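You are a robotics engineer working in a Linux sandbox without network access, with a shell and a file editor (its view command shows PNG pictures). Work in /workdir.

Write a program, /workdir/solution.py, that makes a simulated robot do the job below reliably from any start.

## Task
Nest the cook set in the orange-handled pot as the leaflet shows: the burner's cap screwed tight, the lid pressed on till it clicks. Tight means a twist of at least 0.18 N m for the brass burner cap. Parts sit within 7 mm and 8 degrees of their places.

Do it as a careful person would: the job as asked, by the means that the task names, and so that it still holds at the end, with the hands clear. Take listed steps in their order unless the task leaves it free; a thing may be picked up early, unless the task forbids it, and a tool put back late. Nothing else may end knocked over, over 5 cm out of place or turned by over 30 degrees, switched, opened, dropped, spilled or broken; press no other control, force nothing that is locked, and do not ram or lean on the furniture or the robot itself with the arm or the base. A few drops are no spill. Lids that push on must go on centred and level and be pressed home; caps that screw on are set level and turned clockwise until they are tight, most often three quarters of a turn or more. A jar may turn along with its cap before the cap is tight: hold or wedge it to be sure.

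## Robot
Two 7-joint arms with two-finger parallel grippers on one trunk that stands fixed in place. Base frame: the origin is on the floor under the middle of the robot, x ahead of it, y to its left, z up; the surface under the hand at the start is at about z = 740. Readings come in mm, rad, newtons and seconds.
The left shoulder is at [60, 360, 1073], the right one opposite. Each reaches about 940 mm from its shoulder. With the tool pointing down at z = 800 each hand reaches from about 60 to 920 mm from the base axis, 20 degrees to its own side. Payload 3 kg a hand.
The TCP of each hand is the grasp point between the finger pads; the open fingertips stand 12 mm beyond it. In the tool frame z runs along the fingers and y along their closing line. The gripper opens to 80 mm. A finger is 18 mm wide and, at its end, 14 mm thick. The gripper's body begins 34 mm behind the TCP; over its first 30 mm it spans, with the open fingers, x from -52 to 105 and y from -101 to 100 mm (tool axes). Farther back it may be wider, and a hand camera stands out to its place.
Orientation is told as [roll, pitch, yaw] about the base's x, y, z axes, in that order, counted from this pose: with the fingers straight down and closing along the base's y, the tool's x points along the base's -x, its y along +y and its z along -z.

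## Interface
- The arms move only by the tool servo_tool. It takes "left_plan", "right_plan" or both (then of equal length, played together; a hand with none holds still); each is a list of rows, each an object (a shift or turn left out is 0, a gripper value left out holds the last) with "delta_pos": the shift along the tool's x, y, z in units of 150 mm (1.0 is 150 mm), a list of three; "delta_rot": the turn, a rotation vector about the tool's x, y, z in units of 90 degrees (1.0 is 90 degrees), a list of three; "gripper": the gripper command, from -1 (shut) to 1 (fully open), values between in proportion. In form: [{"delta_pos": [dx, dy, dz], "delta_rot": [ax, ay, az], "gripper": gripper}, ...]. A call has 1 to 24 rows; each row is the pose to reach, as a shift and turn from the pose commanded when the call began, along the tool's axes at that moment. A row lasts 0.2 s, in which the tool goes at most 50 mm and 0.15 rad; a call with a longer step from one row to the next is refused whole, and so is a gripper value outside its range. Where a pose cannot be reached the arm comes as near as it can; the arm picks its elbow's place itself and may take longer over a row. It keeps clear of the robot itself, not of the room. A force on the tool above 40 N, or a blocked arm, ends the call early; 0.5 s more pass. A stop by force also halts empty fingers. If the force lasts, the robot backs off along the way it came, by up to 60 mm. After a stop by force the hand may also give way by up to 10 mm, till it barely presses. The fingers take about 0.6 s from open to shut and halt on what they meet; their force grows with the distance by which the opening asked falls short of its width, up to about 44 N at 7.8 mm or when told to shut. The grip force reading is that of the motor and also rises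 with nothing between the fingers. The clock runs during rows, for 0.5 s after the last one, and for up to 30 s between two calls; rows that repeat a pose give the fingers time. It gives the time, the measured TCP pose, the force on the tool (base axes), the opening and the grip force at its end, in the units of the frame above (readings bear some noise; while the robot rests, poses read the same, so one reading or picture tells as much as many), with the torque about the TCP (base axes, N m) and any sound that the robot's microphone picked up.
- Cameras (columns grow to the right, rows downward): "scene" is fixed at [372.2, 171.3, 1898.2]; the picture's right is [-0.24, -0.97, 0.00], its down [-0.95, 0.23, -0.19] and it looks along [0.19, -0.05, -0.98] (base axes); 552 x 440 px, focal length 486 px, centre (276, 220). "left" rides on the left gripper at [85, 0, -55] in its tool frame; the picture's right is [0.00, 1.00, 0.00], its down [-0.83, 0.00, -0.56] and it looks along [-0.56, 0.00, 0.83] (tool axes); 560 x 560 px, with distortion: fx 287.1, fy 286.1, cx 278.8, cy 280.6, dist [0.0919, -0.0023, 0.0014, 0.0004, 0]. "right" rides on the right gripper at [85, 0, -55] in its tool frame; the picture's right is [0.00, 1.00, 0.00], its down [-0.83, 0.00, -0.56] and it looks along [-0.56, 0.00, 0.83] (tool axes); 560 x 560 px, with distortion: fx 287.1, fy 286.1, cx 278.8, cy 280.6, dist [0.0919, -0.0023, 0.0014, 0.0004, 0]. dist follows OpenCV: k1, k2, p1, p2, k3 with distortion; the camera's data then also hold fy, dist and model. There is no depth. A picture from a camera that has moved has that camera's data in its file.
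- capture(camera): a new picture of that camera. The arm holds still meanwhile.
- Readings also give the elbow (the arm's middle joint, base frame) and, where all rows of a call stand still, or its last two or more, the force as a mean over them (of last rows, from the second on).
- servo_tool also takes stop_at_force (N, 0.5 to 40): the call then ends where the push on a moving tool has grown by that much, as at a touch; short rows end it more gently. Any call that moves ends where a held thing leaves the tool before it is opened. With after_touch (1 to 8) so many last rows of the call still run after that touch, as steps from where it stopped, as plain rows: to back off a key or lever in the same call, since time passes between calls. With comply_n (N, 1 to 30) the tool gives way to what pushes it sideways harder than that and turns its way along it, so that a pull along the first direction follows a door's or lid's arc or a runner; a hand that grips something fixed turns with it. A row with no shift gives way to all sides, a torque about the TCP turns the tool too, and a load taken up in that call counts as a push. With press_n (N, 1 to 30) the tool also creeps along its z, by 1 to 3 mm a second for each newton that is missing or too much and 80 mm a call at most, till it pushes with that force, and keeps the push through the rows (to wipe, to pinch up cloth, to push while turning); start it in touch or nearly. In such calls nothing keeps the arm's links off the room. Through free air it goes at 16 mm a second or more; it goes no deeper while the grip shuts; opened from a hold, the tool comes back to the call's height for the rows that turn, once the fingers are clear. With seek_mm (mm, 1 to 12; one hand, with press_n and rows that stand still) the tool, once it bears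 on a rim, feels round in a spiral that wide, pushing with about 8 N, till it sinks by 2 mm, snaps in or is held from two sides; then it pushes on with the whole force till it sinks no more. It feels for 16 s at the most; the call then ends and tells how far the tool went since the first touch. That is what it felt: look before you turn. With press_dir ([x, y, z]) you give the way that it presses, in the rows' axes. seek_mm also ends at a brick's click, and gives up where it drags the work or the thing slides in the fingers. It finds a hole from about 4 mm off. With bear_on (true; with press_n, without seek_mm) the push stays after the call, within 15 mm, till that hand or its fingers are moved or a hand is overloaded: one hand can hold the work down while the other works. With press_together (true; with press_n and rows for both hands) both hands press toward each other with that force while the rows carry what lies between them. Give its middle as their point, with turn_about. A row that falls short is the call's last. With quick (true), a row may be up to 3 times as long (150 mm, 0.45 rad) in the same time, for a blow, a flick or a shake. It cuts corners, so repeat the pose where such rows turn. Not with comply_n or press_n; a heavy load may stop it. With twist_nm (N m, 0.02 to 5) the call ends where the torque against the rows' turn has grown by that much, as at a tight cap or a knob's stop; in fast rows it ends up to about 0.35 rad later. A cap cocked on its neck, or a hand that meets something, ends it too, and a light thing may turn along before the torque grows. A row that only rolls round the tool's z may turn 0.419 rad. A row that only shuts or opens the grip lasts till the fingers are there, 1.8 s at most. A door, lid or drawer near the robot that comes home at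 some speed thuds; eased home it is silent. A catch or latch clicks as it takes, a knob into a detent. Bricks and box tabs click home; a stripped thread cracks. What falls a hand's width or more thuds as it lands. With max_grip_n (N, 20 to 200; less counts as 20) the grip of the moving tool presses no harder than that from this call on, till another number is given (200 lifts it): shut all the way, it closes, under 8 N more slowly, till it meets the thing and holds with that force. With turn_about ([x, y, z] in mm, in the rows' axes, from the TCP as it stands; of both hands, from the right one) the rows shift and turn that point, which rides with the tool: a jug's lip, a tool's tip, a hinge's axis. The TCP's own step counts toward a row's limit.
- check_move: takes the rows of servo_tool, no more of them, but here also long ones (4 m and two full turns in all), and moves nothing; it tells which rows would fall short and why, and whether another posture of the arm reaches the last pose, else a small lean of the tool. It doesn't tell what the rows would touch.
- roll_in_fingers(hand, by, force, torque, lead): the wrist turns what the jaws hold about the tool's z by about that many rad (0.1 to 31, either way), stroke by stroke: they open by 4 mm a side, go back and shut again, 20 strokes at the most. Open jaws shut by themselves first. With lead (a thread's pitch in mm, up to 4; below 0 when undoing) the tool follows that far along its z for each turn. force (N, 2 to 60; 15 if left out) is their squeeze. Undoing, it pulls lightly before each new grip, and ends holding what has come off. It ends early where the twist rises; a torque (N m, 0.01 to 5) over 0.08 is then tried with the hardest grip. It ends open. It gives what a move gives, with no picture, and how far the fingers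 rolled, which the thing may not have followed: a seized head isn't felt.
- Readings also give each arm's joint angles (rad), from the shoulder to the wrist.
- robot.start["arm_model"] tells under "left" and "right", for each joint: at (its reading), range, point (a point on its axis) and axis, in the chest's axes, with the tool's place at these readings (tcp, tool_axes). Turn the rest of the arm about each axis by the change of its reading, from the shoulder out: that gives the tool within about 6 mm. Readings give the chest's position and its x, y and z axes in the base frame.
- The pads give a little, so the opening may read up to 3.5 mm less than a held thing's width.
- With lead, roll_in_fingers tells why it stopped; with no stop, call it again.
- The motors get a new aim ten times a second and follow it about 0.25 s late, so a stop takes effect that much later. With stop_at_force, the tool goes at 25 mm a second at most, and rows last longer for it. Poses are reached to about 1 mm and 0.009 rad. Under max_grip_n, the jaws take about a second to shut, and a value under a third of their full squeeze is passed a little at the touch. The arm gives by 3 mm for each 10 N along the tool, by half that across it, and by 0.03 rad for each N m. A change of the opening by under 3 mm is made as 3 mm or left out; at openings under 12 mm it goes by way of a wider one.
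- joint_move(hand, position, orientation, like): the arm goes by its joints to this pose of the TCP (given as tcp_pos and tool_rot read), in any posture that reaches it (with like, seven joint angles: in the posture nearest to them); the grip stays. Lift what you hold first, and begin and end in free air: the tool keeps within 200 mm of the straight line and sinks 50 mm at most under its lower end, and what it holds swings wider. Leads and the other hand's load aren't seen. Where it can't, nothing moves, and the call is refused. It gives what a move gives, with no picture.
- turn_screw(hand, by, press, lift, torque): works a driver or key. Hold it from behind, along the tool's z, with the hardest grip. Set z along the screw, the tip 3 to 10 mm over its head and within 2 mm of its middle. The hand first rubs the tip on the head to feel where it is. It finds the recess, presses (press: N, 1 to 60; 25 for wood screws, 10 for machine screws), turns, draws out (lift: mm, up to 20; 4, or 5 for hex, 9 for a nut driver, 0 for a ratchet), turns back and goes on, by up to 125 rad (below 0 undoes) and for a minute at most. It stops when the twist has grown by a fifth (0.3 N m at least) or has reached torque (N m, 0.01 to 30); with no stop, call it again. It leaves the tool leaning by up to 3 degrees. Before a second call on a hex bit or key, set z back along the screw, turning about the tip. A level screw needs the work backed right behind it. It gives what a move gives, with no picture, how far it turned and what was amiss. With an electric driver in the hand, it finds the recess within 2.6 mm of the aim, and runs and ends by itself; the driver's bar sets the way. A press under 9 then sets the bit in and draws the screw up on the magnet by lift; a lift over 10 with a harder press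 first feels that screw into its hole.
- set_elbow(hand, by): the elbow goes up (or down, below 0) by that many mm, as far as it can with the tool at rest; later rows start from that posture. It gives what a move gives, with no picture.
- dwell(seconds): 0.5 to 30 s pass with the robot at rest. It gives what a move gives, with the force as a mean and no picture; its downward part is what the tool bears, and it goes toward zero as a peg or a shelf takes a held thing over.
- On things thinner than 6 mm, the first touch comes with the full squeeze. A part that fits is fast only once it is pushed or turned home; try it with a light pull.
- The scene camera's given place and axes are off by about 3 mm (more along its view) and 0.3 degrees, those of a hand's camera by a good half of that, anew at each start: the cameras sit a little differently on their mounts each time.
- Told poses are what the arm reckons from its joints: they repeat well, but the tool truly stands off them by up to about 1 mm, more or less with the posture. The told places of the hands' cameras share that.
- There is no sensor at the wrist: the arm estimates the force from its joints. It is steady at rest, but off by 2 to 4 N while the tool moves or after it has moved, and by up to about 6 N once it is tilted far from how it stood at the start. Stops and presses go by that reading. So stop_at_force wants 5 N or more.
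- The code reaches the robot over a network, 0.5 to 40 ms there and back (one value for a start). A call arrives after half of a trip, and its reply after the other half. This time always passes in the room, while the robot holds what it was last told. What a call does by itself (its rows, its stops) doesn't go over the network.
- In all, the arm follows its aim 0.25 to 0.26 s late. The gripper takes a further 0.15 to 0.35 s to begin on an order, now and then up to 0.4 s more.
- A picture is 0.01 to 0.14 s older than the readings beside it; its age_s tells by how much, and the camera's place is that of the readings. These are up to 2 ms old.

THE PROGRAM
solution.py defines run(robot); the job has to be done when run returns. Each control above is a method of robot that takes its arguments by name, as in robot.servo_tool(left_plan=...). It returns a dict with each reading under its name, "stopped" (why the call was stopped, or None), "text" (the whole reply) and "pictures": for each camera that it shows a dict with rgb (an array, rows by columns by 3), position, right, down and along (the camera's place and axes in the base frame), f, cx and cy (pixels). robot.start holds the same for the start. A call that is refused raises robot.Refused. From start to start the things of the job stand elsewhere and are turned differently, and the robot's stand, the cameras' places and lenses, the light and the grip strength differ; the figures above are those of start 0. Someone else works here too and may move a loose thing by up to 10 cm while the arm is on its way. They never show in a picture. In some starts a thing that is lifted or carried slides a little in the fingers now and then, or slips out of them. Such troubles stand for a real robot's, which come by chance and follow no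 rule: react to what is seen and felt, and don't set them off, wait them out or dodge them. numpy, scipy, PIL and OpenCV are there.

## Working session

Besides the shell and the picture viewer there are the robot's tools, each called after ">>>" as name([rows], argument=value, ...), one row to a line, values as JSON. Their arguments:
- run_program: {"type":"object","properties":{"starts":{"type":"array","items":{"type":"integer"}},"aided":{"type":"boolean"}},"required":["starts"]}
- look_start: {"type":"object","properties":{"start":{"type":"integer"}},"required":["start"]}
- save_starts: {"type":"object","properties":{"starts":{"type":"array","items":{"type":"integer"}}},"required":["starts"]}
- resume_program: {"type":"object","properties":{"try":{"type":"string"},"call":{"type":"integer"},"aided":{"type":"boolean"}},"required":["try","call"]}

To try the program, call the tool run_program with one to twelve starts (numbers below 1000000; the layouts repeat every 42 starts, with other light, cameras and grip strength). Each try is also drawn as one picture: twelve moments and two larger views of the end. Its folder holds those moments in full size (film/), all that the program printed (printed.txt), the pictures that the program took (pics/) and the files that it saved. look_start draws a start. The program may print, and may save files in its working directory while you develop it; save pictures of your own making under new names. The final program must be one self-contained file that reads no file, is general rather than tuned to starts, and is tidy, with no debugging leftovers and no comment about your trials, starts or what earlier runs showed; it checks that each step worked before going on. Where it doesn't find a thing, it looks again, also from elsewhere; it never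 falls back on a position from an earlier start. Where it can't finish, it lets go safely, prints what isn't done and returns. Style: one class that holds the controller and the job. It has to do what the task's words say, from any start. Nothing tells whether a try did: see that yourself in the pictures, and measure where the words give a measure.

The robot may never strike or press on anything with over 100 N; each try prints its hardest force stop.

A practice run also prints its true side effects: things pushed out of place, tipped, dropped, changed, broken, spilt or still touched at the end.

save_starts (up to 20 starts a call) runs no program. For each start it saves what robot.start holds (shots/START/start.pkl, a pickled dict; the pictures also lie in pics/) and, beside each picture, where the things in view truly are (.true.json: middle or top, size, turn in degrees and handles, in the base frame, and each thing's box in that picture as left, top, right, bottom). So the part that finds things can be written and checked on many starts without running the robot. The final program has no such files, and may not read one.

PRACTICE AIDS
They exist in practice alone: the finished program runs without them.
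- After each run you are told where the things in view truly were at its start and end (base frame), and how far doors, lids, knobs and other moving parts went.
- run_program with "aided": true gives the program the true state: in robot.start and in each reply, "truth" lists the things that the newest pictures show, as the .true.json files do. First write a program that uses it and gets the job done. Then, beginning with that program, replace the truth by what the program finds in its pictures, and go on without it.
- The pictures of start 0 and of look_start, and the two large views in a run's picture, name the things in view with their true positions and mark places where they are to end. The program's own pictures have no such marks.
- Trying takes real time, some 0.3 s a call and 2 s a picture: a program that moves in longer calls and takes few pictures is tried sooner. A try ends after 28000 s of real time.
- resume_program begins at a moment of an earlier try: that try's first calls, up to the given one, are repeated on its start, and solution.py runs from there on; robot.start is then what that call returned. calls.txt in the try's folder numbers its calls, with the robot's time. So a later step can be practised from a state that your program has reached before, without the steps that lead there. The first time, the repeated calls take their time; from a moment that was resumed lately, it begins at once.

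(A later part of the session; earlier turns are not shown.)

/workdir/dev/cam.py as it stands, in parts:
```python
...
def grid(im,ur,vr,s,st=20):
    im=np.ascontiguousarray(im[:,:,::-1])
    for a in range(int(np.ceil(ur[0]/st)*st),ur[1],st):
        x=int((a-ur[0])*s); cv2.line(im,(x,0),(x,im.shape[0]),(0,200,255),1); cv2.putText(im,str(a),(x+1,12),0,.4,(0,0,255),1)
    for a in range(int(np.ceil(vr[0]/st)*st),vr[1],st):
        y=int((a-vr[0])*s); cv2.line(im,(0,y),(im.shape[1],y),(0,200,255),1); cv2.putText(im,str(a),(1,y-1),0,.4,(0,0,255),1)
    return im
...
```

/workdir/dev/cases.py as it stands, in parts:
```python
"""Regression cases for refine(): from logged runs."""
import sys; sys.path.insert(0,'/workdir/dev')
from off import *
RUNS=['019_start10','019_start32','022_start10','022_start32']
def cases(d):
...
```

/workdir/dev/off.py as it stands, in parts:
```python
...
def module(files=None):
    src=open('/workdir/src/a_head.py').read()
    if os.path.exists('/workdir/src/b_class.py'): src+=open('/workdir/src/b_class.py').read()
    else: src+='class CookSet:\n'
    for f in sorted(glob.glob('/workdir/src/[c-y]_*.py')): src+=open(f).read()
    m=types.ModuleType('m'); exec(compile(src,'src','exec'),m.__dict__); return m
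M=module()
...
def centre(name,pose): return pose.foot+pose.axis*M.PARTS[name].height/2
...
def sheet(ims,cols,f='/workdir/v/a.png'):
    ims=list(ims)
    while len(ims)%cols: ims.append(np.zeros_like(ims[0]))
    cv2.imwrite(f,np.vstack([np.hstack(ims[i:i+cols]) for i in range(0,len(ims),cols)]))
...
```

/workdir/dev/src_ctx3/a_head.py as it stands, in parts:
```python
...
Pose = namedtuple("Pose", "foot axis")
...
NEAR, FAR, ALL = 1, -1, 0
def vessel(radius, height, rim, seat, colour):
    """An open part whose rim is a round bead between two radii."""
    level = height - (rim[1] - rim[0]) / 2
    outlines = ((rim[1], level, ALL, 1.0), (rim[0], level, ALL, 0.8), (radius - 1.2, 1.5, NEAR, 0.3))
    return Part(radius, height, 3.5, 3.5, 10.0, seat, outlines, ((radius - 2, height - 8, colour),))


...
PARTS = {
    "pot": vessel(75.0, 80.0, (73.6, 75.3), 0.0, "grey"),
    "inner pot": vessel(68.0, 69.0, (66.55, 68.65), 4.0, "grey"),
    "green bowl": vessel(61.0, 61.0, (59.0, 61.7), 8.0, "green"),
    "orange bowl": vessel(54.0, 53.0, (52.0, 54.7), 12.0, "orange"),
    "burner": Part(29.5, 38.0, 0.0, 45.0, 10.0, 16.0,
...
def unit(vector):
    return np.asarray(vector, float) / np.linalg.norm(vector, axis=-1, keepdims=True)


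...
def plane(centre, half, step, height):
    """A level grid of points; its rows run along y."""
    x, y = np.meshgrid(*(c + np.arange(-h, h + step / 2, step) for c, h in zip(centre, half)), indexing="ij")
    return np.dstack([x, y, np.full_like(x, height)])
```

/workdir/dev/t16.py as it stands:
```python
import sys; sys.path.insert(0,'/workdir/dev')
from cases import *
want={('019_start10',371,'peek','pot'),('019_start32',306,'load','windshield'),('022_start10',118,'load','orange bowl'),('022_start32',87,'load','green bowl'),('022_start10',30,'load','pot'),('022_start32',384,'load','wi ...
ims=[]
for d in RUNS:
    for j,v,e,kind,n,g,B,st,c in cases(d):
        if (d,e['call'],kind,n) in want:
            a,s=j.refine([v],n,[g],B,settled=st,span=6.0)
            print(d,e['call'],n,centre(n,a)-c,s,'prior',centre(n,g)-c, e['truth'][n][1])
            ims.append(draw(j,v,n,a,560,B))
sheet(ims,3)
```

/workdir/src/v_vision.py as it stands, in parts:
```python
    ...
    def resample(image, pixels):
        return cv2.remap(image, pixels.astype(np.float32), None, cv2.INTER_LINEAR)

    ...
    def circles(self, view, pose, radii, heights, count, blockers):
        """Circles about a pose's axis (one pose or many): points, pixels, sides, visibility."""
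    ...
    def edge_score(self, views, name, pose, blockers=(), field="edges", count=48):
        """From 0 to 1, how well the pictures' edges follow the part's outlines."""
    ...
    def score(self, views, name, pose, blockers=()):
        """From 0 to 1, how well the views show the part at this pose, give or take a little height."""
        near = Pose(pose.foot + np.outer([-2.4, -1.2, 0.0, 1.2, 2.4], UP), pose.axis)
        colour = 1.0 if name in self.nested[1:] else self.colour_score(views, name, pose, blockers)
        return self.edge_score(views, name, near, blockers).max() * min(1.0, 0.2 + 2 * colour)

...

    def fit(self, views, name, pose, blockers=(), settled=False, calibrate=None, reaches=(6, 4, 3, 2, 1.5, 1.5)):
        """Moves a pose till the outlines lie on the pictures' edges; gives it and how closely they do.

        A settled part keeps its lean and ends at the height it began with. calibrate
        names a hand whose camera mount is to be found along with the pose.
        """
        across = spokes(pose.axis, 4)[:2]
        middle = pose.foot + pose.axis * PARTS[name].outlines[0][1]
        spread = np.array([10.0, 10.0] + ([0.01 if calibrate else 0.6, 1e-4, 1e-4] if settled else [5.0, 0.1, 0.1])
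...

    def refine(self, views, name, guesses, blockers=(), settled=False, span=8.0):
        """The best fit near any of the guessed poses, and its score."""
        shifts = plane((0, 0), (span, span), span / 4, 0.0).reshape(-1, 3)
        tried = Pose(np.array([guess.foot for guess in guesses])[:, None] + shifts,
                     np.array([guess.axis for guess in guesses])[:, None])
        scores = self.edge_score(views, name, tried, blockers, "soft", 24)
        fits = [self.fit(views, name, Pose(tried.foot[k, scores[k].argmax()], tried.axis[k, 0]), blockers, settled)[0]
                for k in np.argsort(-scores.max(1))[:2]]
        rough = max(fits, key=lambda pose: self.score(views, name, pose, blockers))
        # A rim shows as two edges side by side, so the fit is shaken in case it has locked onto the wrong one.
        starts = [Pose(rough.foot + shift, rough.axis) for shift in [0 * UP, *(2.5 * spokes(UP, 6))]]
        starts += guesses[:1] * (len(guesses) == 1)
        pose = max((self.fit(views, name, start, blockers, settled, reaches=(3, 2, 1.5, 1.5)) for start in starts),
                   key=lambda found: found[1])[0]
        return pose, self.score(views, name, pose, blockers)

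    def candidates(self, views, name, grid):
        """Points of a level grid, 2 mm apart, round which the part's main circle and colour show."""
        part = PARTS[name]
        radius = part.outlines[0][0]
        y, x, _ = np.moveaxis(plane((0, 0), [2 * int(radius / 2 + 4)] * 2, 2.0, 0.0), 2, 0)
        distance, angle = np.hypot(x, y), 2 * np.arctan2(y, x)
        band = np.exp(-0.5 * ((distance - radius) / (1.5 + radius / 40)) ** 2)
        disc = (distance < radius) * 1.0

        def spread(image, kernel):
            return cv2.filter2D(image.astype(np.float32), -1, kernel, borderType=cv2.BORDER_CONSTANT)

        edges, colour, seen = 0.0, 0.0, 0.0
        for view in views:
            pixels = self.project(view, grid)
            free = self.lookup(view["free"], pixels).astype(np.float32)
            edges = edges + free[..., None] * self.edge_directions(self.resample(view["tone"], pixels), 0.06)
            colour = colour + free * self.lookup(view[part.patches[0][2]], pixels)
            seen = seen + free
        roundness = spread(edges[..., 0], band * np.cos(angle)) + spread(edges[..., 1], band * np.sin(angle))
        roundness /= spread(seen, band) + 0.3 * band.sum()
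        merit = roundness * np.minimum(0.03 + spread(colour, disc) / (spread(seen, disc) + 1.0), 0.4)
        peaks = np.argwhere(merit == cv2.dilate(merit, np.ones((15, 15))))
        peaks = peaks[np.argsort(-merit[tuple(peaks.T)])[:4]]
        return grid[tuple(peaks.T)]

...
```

View /workdir/v/a.png

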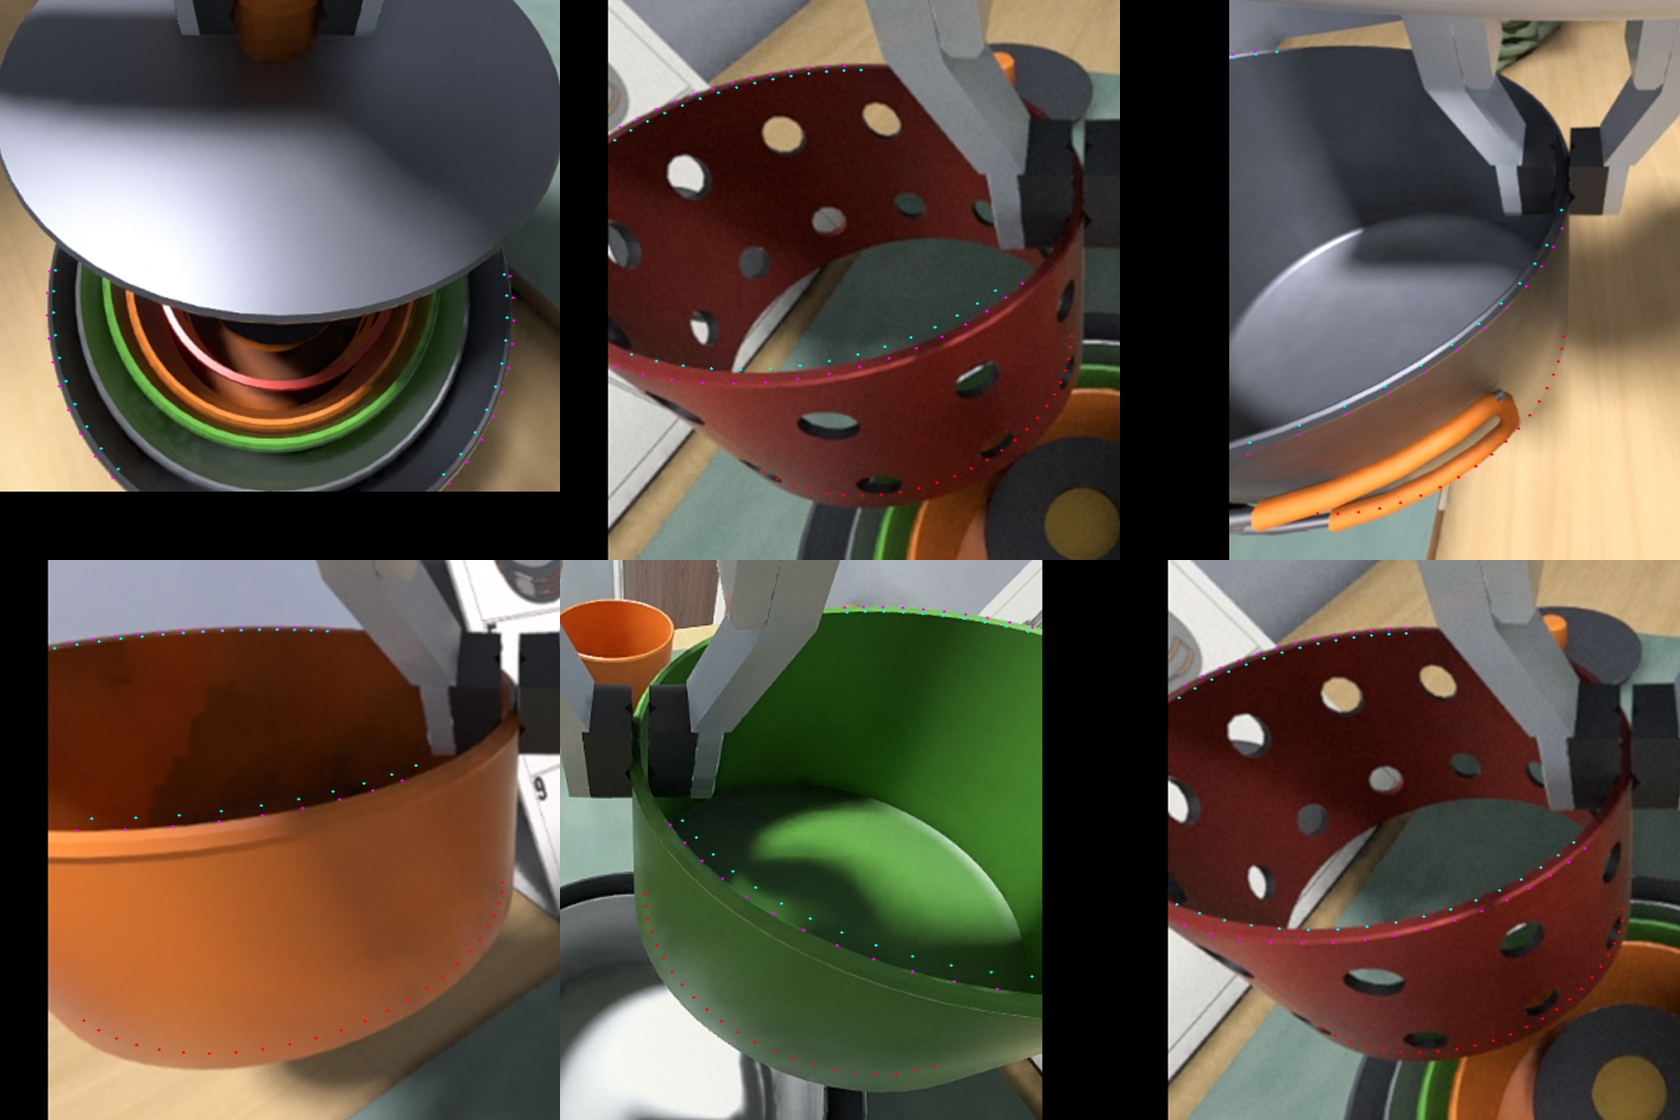

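```bash
cd /workdir; python3 - <<'EOF'
p='src/a_head.py'; s=open(p).read()
s=s.replace('''    outlines = ((rim[1], level, ALL, 1.0), (rim[0], level, ALL, 0.8), (radius - 1.2, 1.5, NEAR, 0.3))
''','''    outlines = ((rim[1], level + 0.3, FAR, 1.0), (rim[0], level + 0.3, NEAR, 1.0),
                (rim[1], level - 0.3, NEAR, 0.4), (rim[0], level - 0.3, FAR, 0.4), (radius - 0.5, 0.7, NEAR, 0.3))
''')
open(p,'w').write(s)
EOF
export OMP_NUM_THREADS=1; time python3 dev/t15.py; python3 dev/t16.py
```

```text
loose 285 rms 1.27 max 2.8 >2: 23  score min 0.64 p10 0.72 med 0.85  t 0.07
load 141 rms 1.46 max 4.4 >2: 26  score min 0.52 p10 0.64 med 0.77  t 0.07
peek 90 rms 1.12 max 2.2 >2: 5  score min 0.56 p10 0.66 med 0.80  t 0.07
nest 870 rms 1.15 max 10.5 >2: 16  score min 0.34 p10 0.83 med 0.91  t 0.07
019_start10 99 loose orange bowl [ 2.66  0.87 -1.82] 0.86 t0.5
019_start10 106 load orange bowl [2.39 1.03 0.81] 0.79 t0.6
022_start10 30 load pot [0.87 2.18 2.04] 0.65 t0.2
022_start10 152 nest pot [2.19 0.39 0.  ] 0.83 t0.0
022_start10 193 loose cap [-0.18  2.22  1.21] 0.88 t1.3
022_start10 195 loose cap [-0.18  2.42  1.35] 0.88 t1.0
022_start10 319 load ring [-0.19  2.2   0.16] 0.89 t0.6
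022_start10 345 nest green bowl [1.86 3.92 0.  ] 0.79 t0.0
022_start10 361 nest green bowl [-2.59  2.59  0.  ] 0.84 t0.0
022_start32 29 load pot [-2.09 -3.82  1.6 ] 0.54 t0.4
022_start32 67 load inner pot [-1.92  2.13  1.72] 0.52 t0.4
022_start32 74 nest pot [ 0.3  -2.72  0.  ] 0.72 t0.0
022_start32 107 load orange bowl [ 1.26 -1.9  -0.09] 0.74 t0.8
022_start32 159 nest green bowl [ 7.16 -7.66  0.  ] 0.78 t0.0
022_start32 172 loose cap [-0.96 -2.05  2.48] 0.85 t0.2
022_start32 178 load cap [-0.35 -2.21  0.91] 0.80 t1.1
022_start32 404 peek pot [-1.21 -1.86  0.  ] 0.56 t0.0
019_start10 371 pot [0.65 0.51 0.  ] 0.6918525978906072 prior [0. 0. 0.] 0
019_start32 306 windshield [-0.75  0.41  1.4 ] 0.7452325729341058 prior [-0.26  0.71 -0.42] 0
022_start10 30 pot [0.86 2.16 2.06] 0.6518920678700203 prior [1.85 1.03 2.36] 8
022_start10 118 orange bowl [1.8  1.15 0.88] 0.7976624652117127 prior [ 0.17  0.84 -0.4 ] 0
022_start32 87 green bowl [ 1.77 -0.72  0.27] 0.6445334491357072 prior [0.93 0.67 0.82] 0
022_start32 384 windshield [-0.43 -0.27  0.81] 0.7254358818683996 prior [ 1.04  0.39 -0.13] 0
real	1m6.835s
user	2m3.384s
sys	0m2.909s
```

View /workdir/v/a.png

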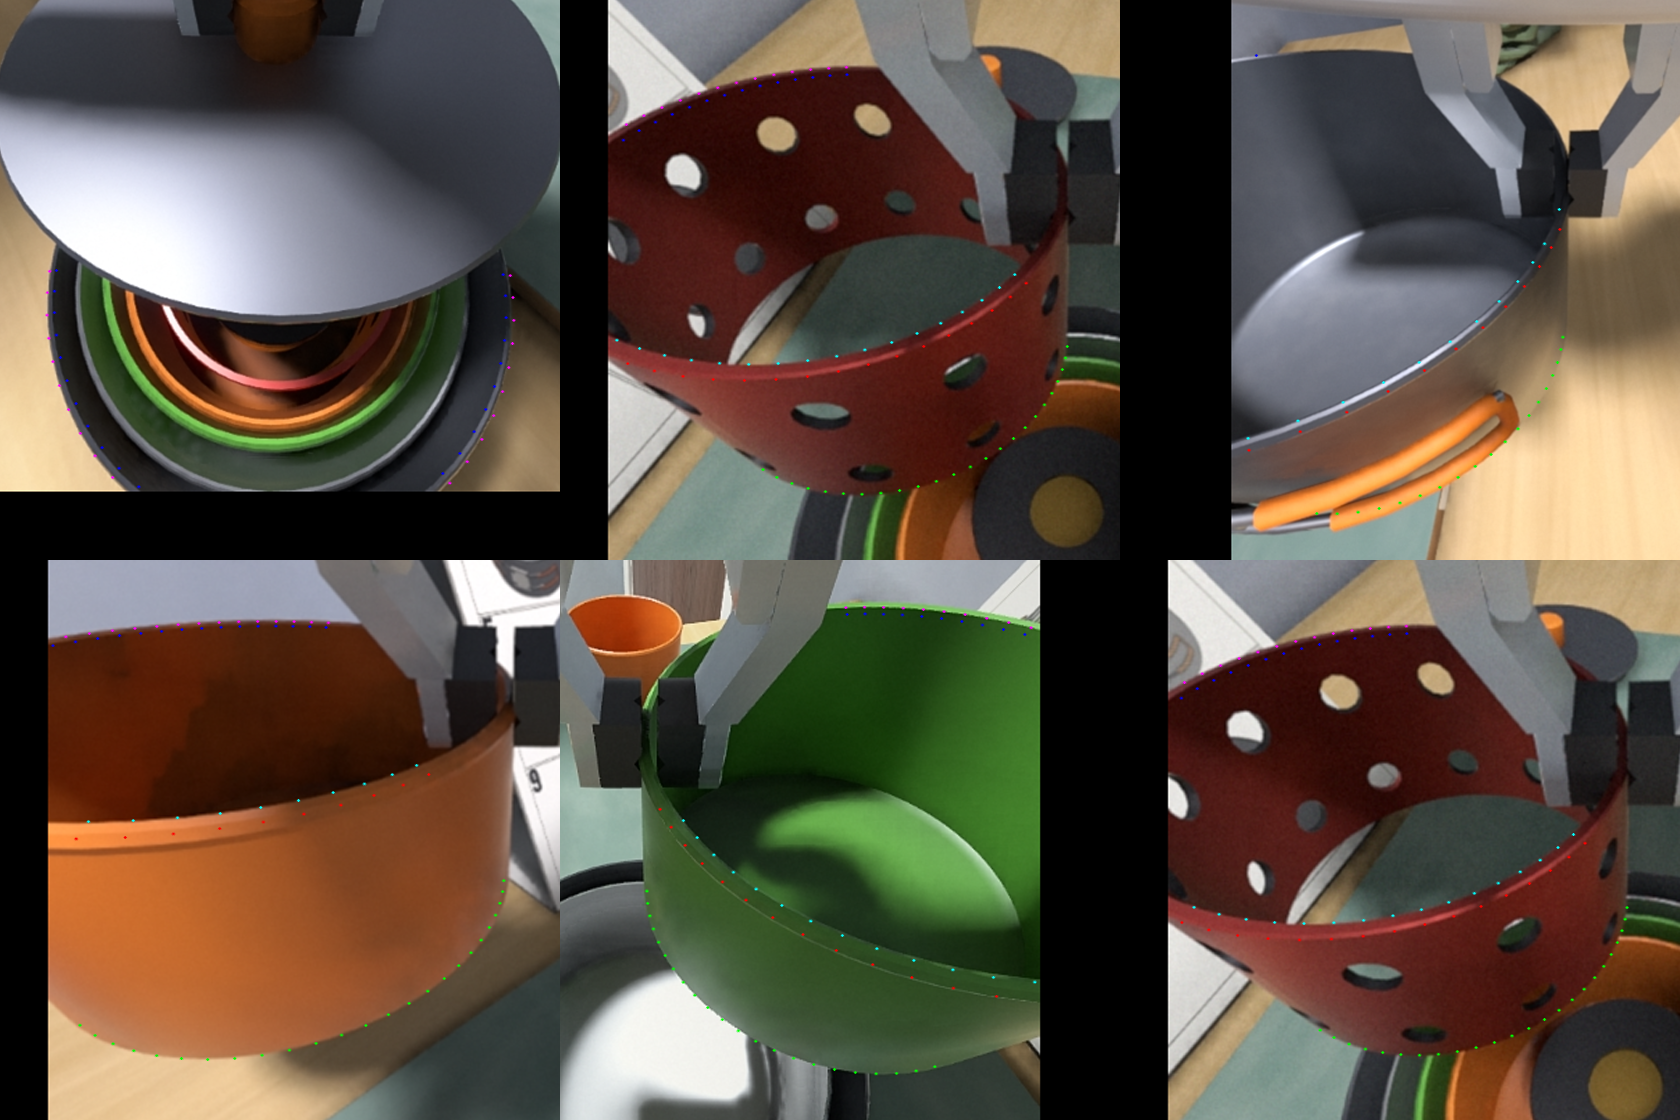

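```bash
cd /workdir; python3 - <<'EOF'
p='src/a_head.py'; s=open(p).read()
s=s.replace('''    outlines = ((rim[1], level + 0.3, FAR, 1.0), (rim[0], level + 0.3, NEAR, 1.0),
                (rim[1], level - 0.3, NEAR, 0.4), (rim[0], level - 0.3, FAR, 0.4), (radius - 0.5, 0.7, NEAR, 0.3))
''','''    outlines = ((rim[1], level + 0.3, FAR, 1.0), (rim[0], level + 0.3, NEAR, 1.0),
                (rim[1], level - 0.3, NEAR, 0.6), (rim[0], level - 0.3, FAR, 0.6), (radius - 0.5, 0.7, NEAR, 0.3))
''')
open(p,'w').write(s)
p='src/v_vision.py'; s=open(p).read()
a=s.index('    def refine('); b=s.index('    def candidates(')
s=s[:a]+'''    def refine(self, views, name, guesses, blockers=(), settled=False, span=8.0):
        """The best fit near any of the guessed poses, and its score.

        Rims show as edges side by side, so the fit is begun at several likely places.
        """
        shifts = plane((0, 0), (span, span), span / 5, 0.0).reshape(-1, 3)
        feet = (np.array([guess.foot for guess in guesses])[:, None] + shifts).reshape(-1, 3)
        axes = np.repeat([guess.axis for guess in guesses], len(shifts), axis=0)
        scores, fits = self.edge_score(views, name, Pose(feet, axes), blockers, "soft" if span > 8 else "edges", 32), []
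        for _ in range(7):
            best = scores.argmax()
            fits.append(self.fit(views, name, Pose(feet[best], axes[best]), blockers, settled))
            scores[np.linalg.norm(feet - feet[best], axis=1) < 0.35 * span] = -1
        pose = max(fits, key=lambda found: found[1])[0]
        return pose, self.score(views, name, pose, blockers)

'''+s[b:]
s=s.replace("reaches=(6, 4, 3, 2, 1.5, 1.5)","reaches=(4, 3, 2, 1.5, 1.5)")
open(p,'w').write(s)
EOF
export OMP_NUM_THREADS=1; time python3 dev/t15.py
```

```text
loose 285 rms 1.22 max 2.7 >2: 19  score min 0.63 p10 0.73 med 0.85  t 0.07
load 141 rms 1.57 max 3.9 >2: 27  score min 0.47 p10 0.63 med 0.76  t 0.06
peek 90 rms 1.12 max 2.3 >2: 5  score min 0.46 p10 0.60 med 0.79  t 0.07
nest 870 rms 1.06 max 2.6 >2: 13  score min 0.34 p10 0.84 med 0.91  t 0.07
019_start10 60 loose inner pot [ 1.98 -1.07 -1.95] 0.67 t1.6
019_start10 99 loose orange bowl [ 2.47  0.94 -1.66] 0.86 t0.5
019_start10 106 load orange bowl [2.38 0.98 0.81] 0.76 t0.7
019_start10 334 peek pot [1.32 1.93 0.  ] 0.61 t0.0
019_start10 342 nest pot [1.42 2.07 0.  ] 0.75 t0.0
019_start10 371 peek pot [2.1  1.05 0.  ] 0.60 t0.0
019_start32 29 load pot [-1.74 -2.69  0.24] 0.47 t1.0
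019_start32 30 load pot [-1.78 -2.75  0.5 ] 0.47 t1.0
019_start32 109 nest pot [-0.27 -2.33  0.  ] 0.74 t0.0
022_start10 30 load pot [2.11 3.3  2.57] 0.64 t1.0
022_start10 118 load orange bowl [1.89 1.2  0.86] 0.78 t0.6
022_start10 193 loose cap [-0.18  2.2   1.2 ] 0.88 t1.3
022_start10 195 loose cap [-0.17  2.38  1.32] 0.88 t1.0
022_start10 319 load ring [-0.16  2.2   0.16] 0.87 t0.6
022_start32 29 load pot [-1.75 -3.33  0.9 ] 0.48 t0.6
022_start32 39 nest pot [-1.16 -1.96  0.  ] 0.66 t0.0
022_start32 107 load orange bowl [ 1.27 -1.84 -0.06] 0.71 t0.8
022_start32 172 loose cap [-0.95 -2.02  2.43] 0.85 t0.3
022_start32 178 load cap [-0.34 -2.2   0.9 ] 0.79 t1.1
real	1m2.100s
user	1m58.918s
sys	0m2.727s
```

```bash
cd /workdir; cat > dev/t17.py <<'EOF'
import sys; sys.path.insert(0,'/workdir/dev')
from cases import *
# mean edge-slope profile across each rim, in mm of radius at rim-bead level, by sector; pose = truth refined by rigid fit
import collections
prof=collections.defaultdict(list)
rs=np.arange(-7,4.01,0.2)
for d in RUNS:
    for j,v,e,kind,n,g,B,st,c in cases(d):
        P=M.PARTS[n]
        if not P.wall or kind not in('nest','loose'): continue
        a,s=j.refine([v],n,[g],B,settled=True,span=2.0)
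        a=M.Pose((a.foot+g.foot)/2,a.axis)
        pts,px,facing,vis=j.circles(v,a,P.radius+rs,np.full(len(rs),P.height-1.0),96,B)
        tone=j.resample(v['tone'],px); sl=np.linalg.norm(np.diff(tone,axis=0),axis=-1)
        eye=j.eye(v)[0]; ray=M.unit(eye-pts[35]); f=facing[35]/np.linalg.norm(eye-pts[35],axis=-1)
        for k in range(96):
            if vis[:,k].all(): prof[n,int(np.digitize(f[k],[-0.55,-0.3,0.0,0.2]))].append(sl[:,k]/(sl[:,k].max()+0.01))
import matplotlib; matplotlib.use('Agg'); import matplotlib.pyplot as plt
fig,ax=plt.subplots(5,1,figsize=(11,13))
for i,n in enumerate([n for n in M.PARTS if M.PARTS[n].wall]):
    for k in range(5):
        if prof[n,k]: ax[i].plot(M.PARTS[n].radius+rs[:-1]+0.1,np.mean(prof[n,k],0),label='%s %d n=%d'%(n,k,len(prof[n,k])))
    ax[i].legend(); ax[i].grid(); ax[i].set_xticks(M.PARTS[n].radius+np.arange(-7,4.1,.5))
plt.tight_layout(); plt.savefig('v/a.png',dpi=90)
EOF
python3 dev/t17.py
```

```text
Traceback (most recent call last):
  File "/workdir/dev/t17.py", line 18, in <module>
    import matplotlib; matplotlib.use('Agg'); import matplotlib.pyplot as plt
    ^^^^^^^^^^^^^^^^^
ModuleNotFoundError: No module named 'matplotlib'
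```

View /workdir/v/a.png

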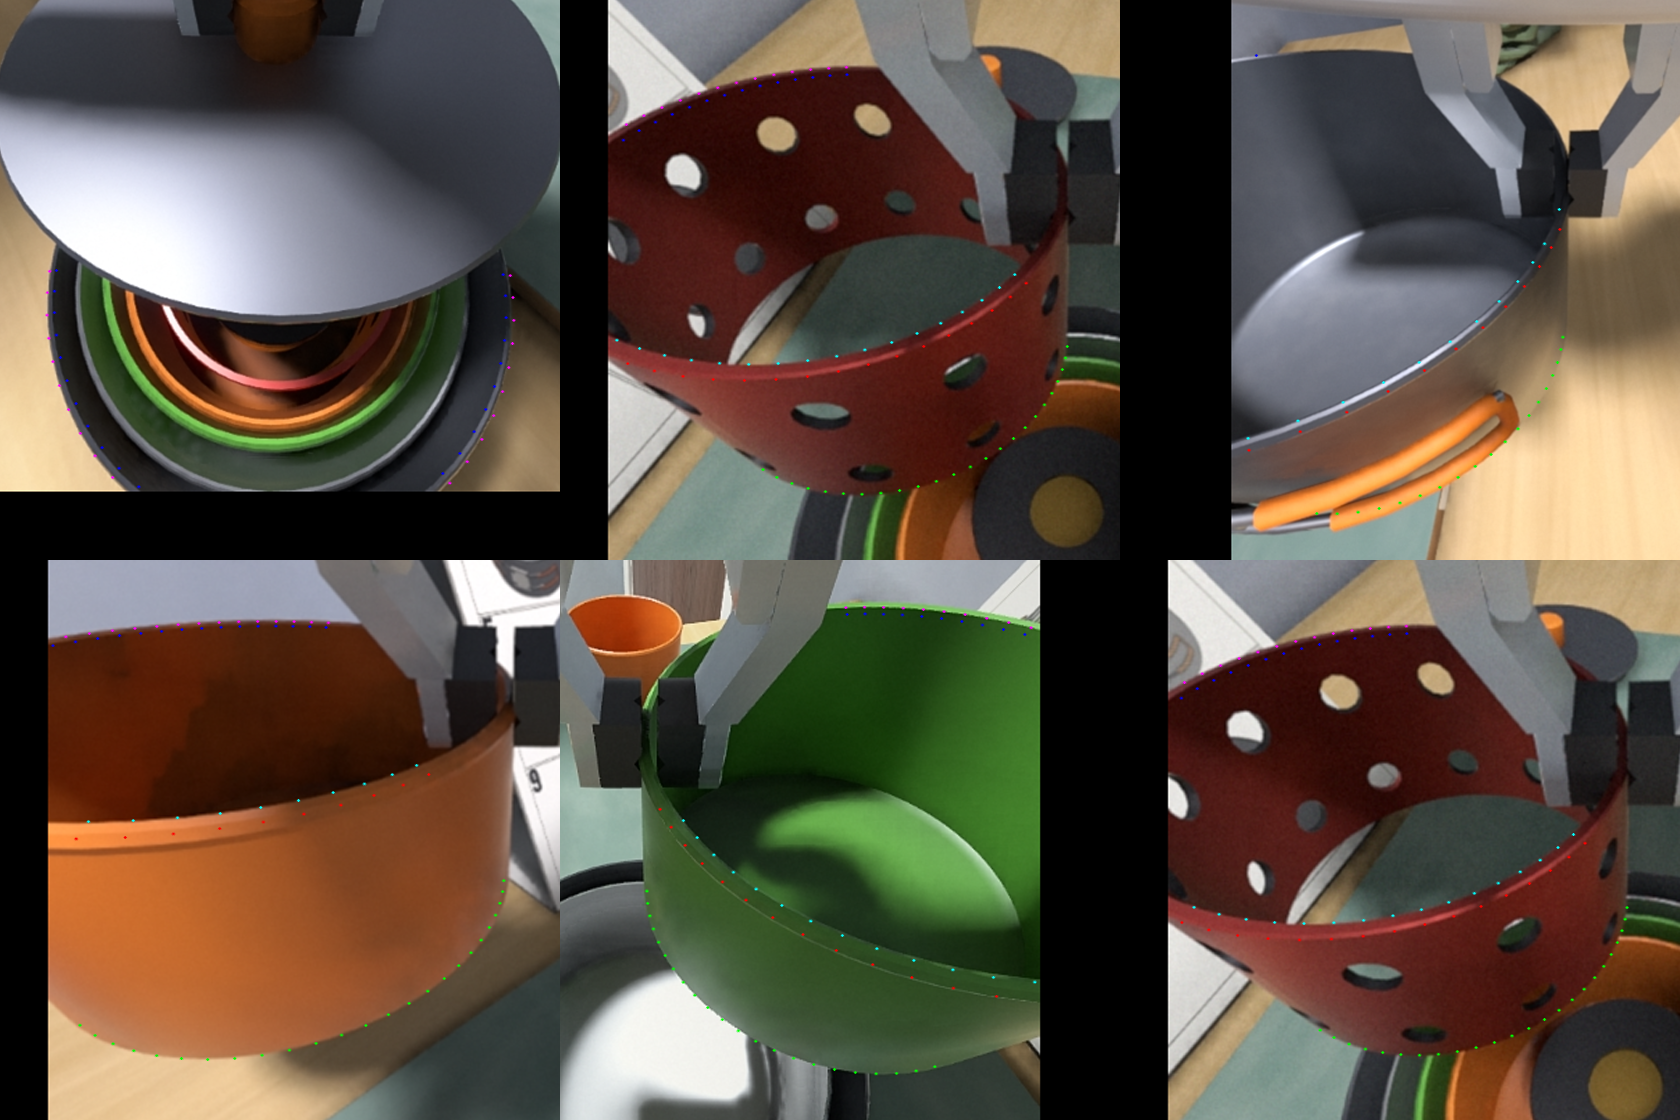

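```bash
cd /workdir; cat > dev/t17.py <<'EOF'
import sys; sys.path.insert(0,'/workdir/dev')
from cases import *
want={('019_start32',109),('022_start32',39),('019_start10',342),('022_start32',74),('022_start32',159),('022_start10',152),('019_start10',371),('022_start32',404)}
rs=np.arange(-9,5.01,0.125); ims=[]
for d in RUNS:
    for j,v,e,kind,n,g,B,st,c in cases(d):
        if (d,e['call']) not in want or n!='pot': continue
        P=M.PARTS[n]
        a,s=j.refine([v],n,[g],B,settled=True,span=6.0); print(d,e['call'],centre(n,a)-c,s)
        pts,px,facing,vis=j.circles(v,g,P.radius+rs,np.full(len(rs),P.height-0.85),1200,B)
        im=cv2.remap(v['rgb'][:,:,::-1].copy(),px.astype(np.float32),None,cv2.INTER_CUBIC); im=(255*(im/255.)**0.7).astype(np.uint8)
        im[~vis]//=3
        for r in (73.6,75.3): im[int(round((r-P.radius-rs[0])/0.125)),::12]=(255,0,255)
        im[:3,facing[70]>0]=(0,255,0)
        ims.append(im)
sheet(ims,1)
EOF
python3 dev/t17.py
```

```text
019_start10 342 [ 0.57 -0.89  0.  ] 0.7935411684804742
019_start10 371 [2.09 0.74 0.  ] 0.6248803744174868
019_start32 109 [-0.55 -0.23  0.  ] 0.8236767205316633
022_start10 152 [2.2  0.39 0.  ] 0.8210193451891254
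022_start32 39 [-0.09 -1.02  0.  ] 0.6830851731316175
022_start32 74 [-0.54 -1.02  0.  ] 0.8290244303645792
022_start32 159 [-0.07 -1.    0.  ] 0.8374195883551412
022_start32 404 [-0.95 -0.15  0.  ] 0.5656164456162576
```

View /workdir/v/a.png

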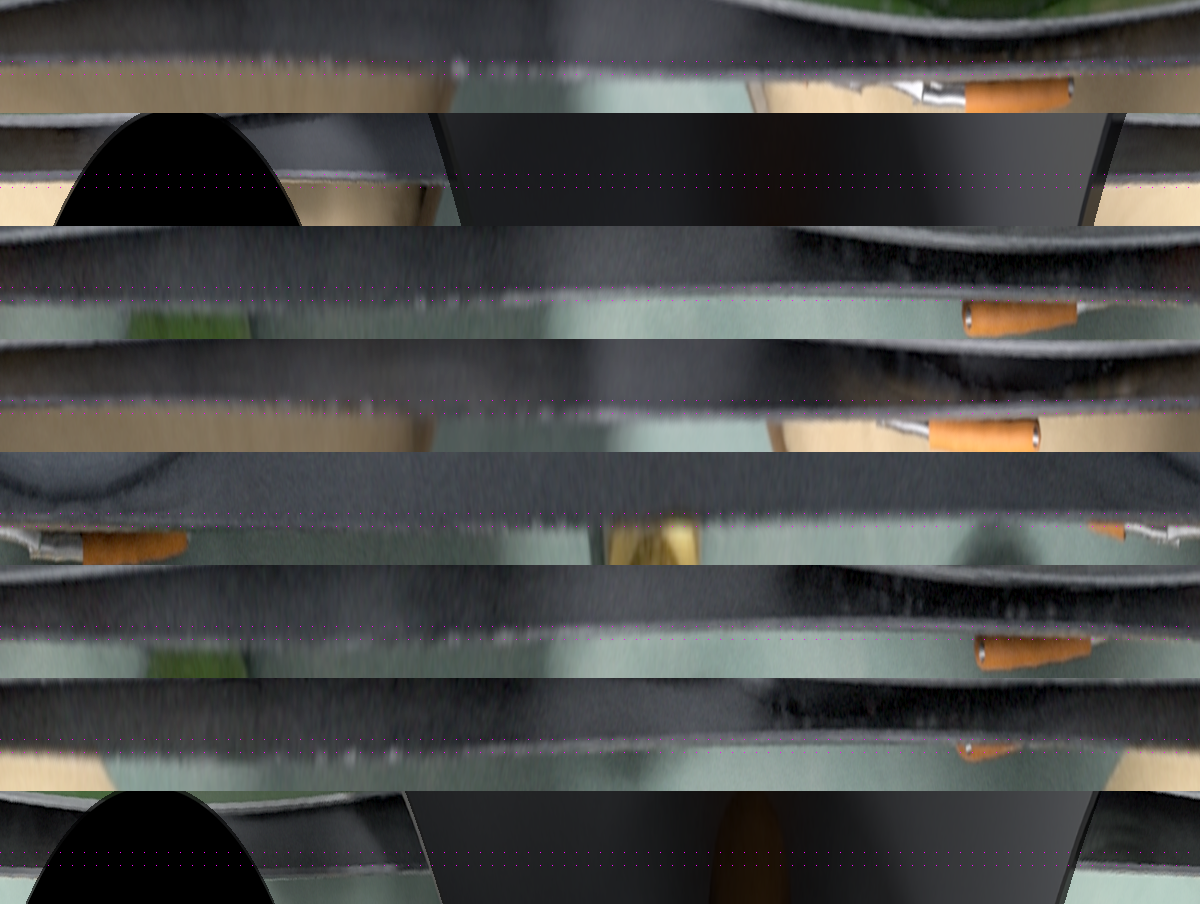

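```bash
cd /workdir; cat > dev/t18.py <<'EOF'
import sys; sys.path.insert(0,'/workdir/dev')
from cases import *
from multiprocessing import Pool
NAME=sys.argv[1]
def model(rin,rout,w,wn,dz=0.3):
    P=M.PARTS[NAME]; lv=P.height-(rout-rin)/2
    return P._replace(outlines=((rout,lv+dz,M.FAR,1.0),(rin,lv+dz,M.NEAR,1.0),(rout,lv-dz,M.NEAR,wn),(rin,lv-dz,M.FAR,w),(P.radius-0.5,0.7,M.NEAR,0.3)))
V=eval(sys.argv[2])
def one(d):
    cv2.setNumThreads(1); res=[]
    for j,v,e,kind,n,g,B,st,c in cases(d):
        if n!=NAME: continue
        for k,a in enumerate(V):
            M.PARTS[n]=model(*a); rng=np.random.default_rng(e['call'])
            for rep in range(2):
                g2=M.Pose(g.foot+np.append(rng.uniform(-1,1,2)*(1.5 if kind=='load' else 4),0),g.axis)
                p,s=j.refine([v],n,[g2],B,settled=st,span=6.0 if kind!='loose' else 10.0)
                res.append((k,kind,centre(n,p)-c,s,(centre(n,p)-c)@v['tool'][1]))
    return res
if __name__=='__main__':
    with Pool(2) as P: R=sum(P.map(one,RUNS),[])
    for k,a in enumerate(V):
        o=[]
        for kind in ('loose','load','peek','nest'):
            r=[x for x in R if x[0]==k and x[1]==kind]
            if r:
                E=np.array([np.hypot(*x[2][:2]) for x in r]); o.append('%s %.2f/%.1f s%.2f bx%.1f z%.1f'%(kind,np.sqrt((E**2).mean()),E.max(),min(x[3] for x in r),np.mean([x[4][0] for x in r]),np.mean([x[2][2] for x in r])))
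        print(a,' | '.join(o))
EOF
export OMP_NUM_THREADS=1; time python3 dev/t18.py pot "[(73.6,75.3,.6,.6),(73.6,75.3,.15,.6),(73.6,75.3,.15,1),(73.6,75.0,.15,.6),(73.6,75.6,.15,.6),(74,75.3,.0,.6),(73.6,75.3,.3,.6,0)]"
```

```text
(73.6, 75.3, 0.6, 0.6) loose 1.14/2.0 s0.66 bx0.2 z-0.3 | load 2.39/3.7 s0.46 bx2.1 z0.6 | peek 1.36/2.9 s0.52 bx0.0 z0.0 | nest 1.07/2.2 s0.67 bx0.1 z0.0
(73.6, 75.3, 0.15, 0.6) loose 1.39/3.1 s0.67 bx-0.2 z-0.9 | load 2.19/3.8 s0.52 bx1.7 z0.4 | peek 1.25/2.9 s0.53 bx-0.2 z0.0 | nest 1.03/2.3 s0.68 bx0.0 z0.0
(73.6, 75.3, 0.15, 1) loose 1.26/3.1 s0.65 bx-0.1 z-0.9 | load 2.00/3.8 s0.61 bx1.6 z0.7 | peek 1.25/2.9 s0.53 bx-0.2 z0.0 | nest 1.03/2.3 s0.68 bx0.0 z0.0
(73.6, 75.0, 0.15, 0.6) loose 1.33/2.8 s0.67 bx0.0 z-0.6 | load 1.86/3.5 s0.57 bx1.7 z0.3 | peek 1.35/2.6 s0.64 bx-0.2 z0.0 | nest 1.08/2.1 s0.71 bx0.3 z0.0
(73.6, 75.6, 0.15, 0.6) loose 1.32/3.4 s0.66 bx-0.3 z-1.2 | load 2.12/3.2 s0.51 bx1.7 z0.6 | peek 1.39/3.1 s0.43 bx-0.3 z0.0 | nest 1.07/2.4 s0.66 bx-0.1 z0.0
(74, 75.3, 0.0, 0.6) loose 1.34/3.1 s0.69 bx-0.3 z-1.2 | load 1.94/4.0 s0.60 bx1.5 z0.3 | peek 1.36/3.0 s0.46 bx-0.3 z0.0 | nest 1.03/2.3 s0.73 bx0.1 z0.0
(73.6, 75.3, 0.3, 0.6, 0) loose 1.36/3.1 s0.66 bx-0.0 z-0.4 | load 1.98/4.1 s0.57 bx1.5 z0.5 | peek 1.23/2.2 s0.53 bx-0.2 z0.0 | nest 1.05/2.3 s0.69 bx0.0 z0.0
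real	1m2.448s
user	1m54.786s
sys	0m1.973s
```

```bash
cd /workdir; python3 - <<'EOF'
p='src/a_head.py'; s=open(p).read()
s=s.replace('''    outlines = ((rim[1], level + 0.3, FAR, 1.0), (rim[0], level + 0.3, NEAR, 1.0),
                (rim[1], level - 0.3, NEAR, 0.6), (rim[0], level - 0.3, FAR, 0.6), (radius - 0.5, 0.7, NEAR, 0.3))
''','''    outlines = ((rim[1], level + 0.2, FAR, 1.0), (rim[0], level + 0.2, NEAR, 1.0),
                (rim[1], level - 0.2, NEAR, 0.7), (rim[0], level - 0.2, FAR, 0.5), (radius - 0.5, 0.7, NEAR, 0.3))
''').replace("(73.6, 75.3)","(73.6, 75.2)")
open(p,'w').write(s)
EOF
for r in 023 024 025; do echo == $r; cat runs/${r}_start32/printed.txt | cut -c1-220 | head -60; done; cat dev/b3.py
```

```text
== 023
cap top 813.1616897300263 False touch tip 813.9 7.5040638204730525 pressed 813.7 11.304060622758472
orange bowl top 820.0000000001814 True touch tip 820.5 3.6947542659563073 pressed 820.3 5.794965742384061
green bowl top 824.0000000003439 True touch tip 824.7 4.195344358989249 pressed 824.5 6.801400599667183
inner pot top 828.0000000002833 True touch tip 828.6 2.6992314771395605 pressed 828.3 4.2927333855533805
touched pot(0,0,795|0) inn(-0,-1,793|0) gre(-0,-1,793|0) ora(-0,0,793|0) bur(-0,0,790|0) cap(-0,0,807|0) yaw [105.0, 37.0, 51.0]
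air slow ['0.05:3(-0.21>-0.10)', '0.1-(-0.10>-0.31)', '0.1:4(-0.31>-0.14)', '0.15-(-0.14>-0.02)', '0.15-(-0.02>-0.14)', '0.2-(-0.14>-0.10)']
air fast ['0.05:3(-0.10>-0.09)', '0.1-(-0.09>-0.27)', '0.1:3(-0.27>-0.11)', '0.15-(-0.11>-0.08)', '0.15-(-0.08>-0.09)', '0.2-(-0.09>-0.17)']
Traceback (most recent call last):
  File "solution.py", line 1188, in run
    try: _body(j)
         ~~~~~^^^
  File "solution.py", line 1213, in _body
    j.screw_stroke(hand,np.inf,20.0)
    ~~~~~~~~~~~~~~^^^^^^^^^^^^^^^^^^
  File "solution.py", line 950, in screw_stroke
    self.grasp_in_pot(hand, "cap", self.mid_yaw(hand, pot.foot) + 2.55)
    ~~~~~~~~~~~~~~~~~^^^^^^^^^^^^^^^^^^^^^^^^^^^^^^^^^^^^^^^^^^^^^^^^^^
  File "solution.py", line 925, in grasp_in_pot
    raise RuntimeError(f"the fingers did not get round the {name}")
RuntimeError: the fingers did not get round the cap

TRUE inn(-0,-1) gre(-0,-1) ora(-0,-1) bur(1,-1) cap(1,-1)
END calls 369 pics 0 clock 711 cpu 1
== 024
feel from [641.6 -13.5 839.2] [-0.4, -2.0, 3.9] 59.6
feel True [641.8 -13.8 816.2] [642.4 -13.9 831.8] [-1.7, -1.1, 2.6] 59.6
Traceback (most recent call last):
  File "solution.py", line 1188, in run
    try: _body(j)
         ~~~~~^^^
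  File "solution.py", line 1209, in _body
    j.screw_stroke(hand,np.inf,20.0)
    ~~~~~~~~~~~~~~^^^^^^^^^^^^^^^^^^
  File "solution.py", line 950, in screw_stroke
    self.grasp_in_pot(hand, "cap", self.mid_yaw(hand, pot.foot) + 2.55)
    ~~~~~~~~~~~~~~~~~^^^^^^^^^^^^^^^^^^^^^^^^^^^^^^^^^^^^^^^^^^^^^^^^^^
  File "solution.py", line 925, in grasp_in_pot
    raise RuntimeError(f"the fingers did not get round the {name}")
RuntimeError: the fingers did not get round the cap

TRUE inn(-0,-1) gre(-0,-2) ora(1,-2) bur(1,-2) cap(1,-2)
END calls 346 pics 0 clock 640 cpu 0
== 025
[344 632s]  nest cap(0.9,-0.1|0.85) TRUE inn(-0,-1) gre(-0,-2) ora(-0,-1) bur(1,-1) cap(1,-1)
feel from [641.   -9.1 839. ] [-2.1, -0.9, 2.6] 59.6
feel False [640.1  -9.2 816.2] [639.7  -9.4 815.8] [-1.6, 1.0, 2.6] 59.6
cap slow ['0.1:2(0.10>-0.10)', '0.15-(-0.07>-0.01)', '0.2-(-0.01>-0.17)', '0.25:5(-0.21>-0.12)', '0.3:3(-0.10>-0.09)'] [637.7  -9.7 815.9] 4.133472581851112
cap lead ['0.1:5(-0.13>-0.11)', '0.15:6(-0.12>-0.13)', '0.2:7(-0.10>-0.13)', '0.25-(-0.14>-0.09)', '0.3-(-0.09>0.00)'] [637.8 -13.2 815.1] 20.176196668374036
cap fast ['0.1:2(0.00>-0.11)', '0.15:3(-0.08>-0.10)', '0.2:3(-0.10>-0.04)', '0.25-(-0.03>-0.03)', '0.3-(-0.03>0.09)'] [639.2 -15.4 814.2] 21.28376091720914
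end pot(0,0,795|0) inn(-0,0,793|0) gre(-0,-3,793|0) ora(3,-4,793|0) bur(3,-11,790|0) cap(3,-11,807|0) yaw [90.0, -129.0, -116.0]
TRUE inn(-0,0) gre(-0,-3) ora(3,-4) bur(3,-11) cap(3,-11)
END calls 374 pics 1 clock 705 cpu 1
def _body(j):
    hand='right'; j.confirm(j.look_into_pot(hand),['cap']); P=j.where['pot'].foot
    axes=attitude(j.mid_yaw(hand,P)); j.opening[hand]=0.0
    def trial(tag,step,n,lead,nm):
        position,axes=j.tool(hand)
        path=[(position,axes)]*lead+[(position,axes@turn(UP*step*k)) for k in range(1,n+1)]
        rows=[{"delta_rot":(Rotation.from_matrix(axes.T@a).as_rotvec()/(np.pi/2)).tolist()} for p,a in path]
        t0=j.state[hand+'_ft_torque'][2]
        r=j.robot.r.servo_tool(**{hand+'_plan':rows},twist_nm=nm); j.state.update(r)
        return '%s%s(%.2f>%.2f)'%(nm,':'+r['stopped'].split()[3] if r['stopped'] else '-',t0,r[hand+'_ft_torque'][2])
    j.move(hand,P+150*UP,attitude(j.mid_yaw(hand,P)+2.5))
    keep=j.feel
    def feel(h,p,a,st=2.0):
        print('feel from',j.tool(h)[0],j.state[h+'_force'],j.state[h+'_finger_gap']); r=keep(h,p,a,st); print('feel',r,p,j.tool(h)[0],j.state[h+'_force'],j.state[h+'_finger_gap']); return r
    j.feel=feel
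    j.screw_stroke(hand,np.inf,20.0)
    for tag,step,n,lead in (('slow',0.03,8,0),('lead',0.06,4,3),('fast',0.14,3,0)):
        o=[]
        for nm in (0.1,0.15,0.2,0.25,0.3):
            j.press(hand,20.0); o.append(trial(tag,step,n,lead,nm))
        print('cap',tag,o,j.tool(hand)[0],j.push(hand))
    j.end_stroke(hand); _truth(j,'end',hand)
```

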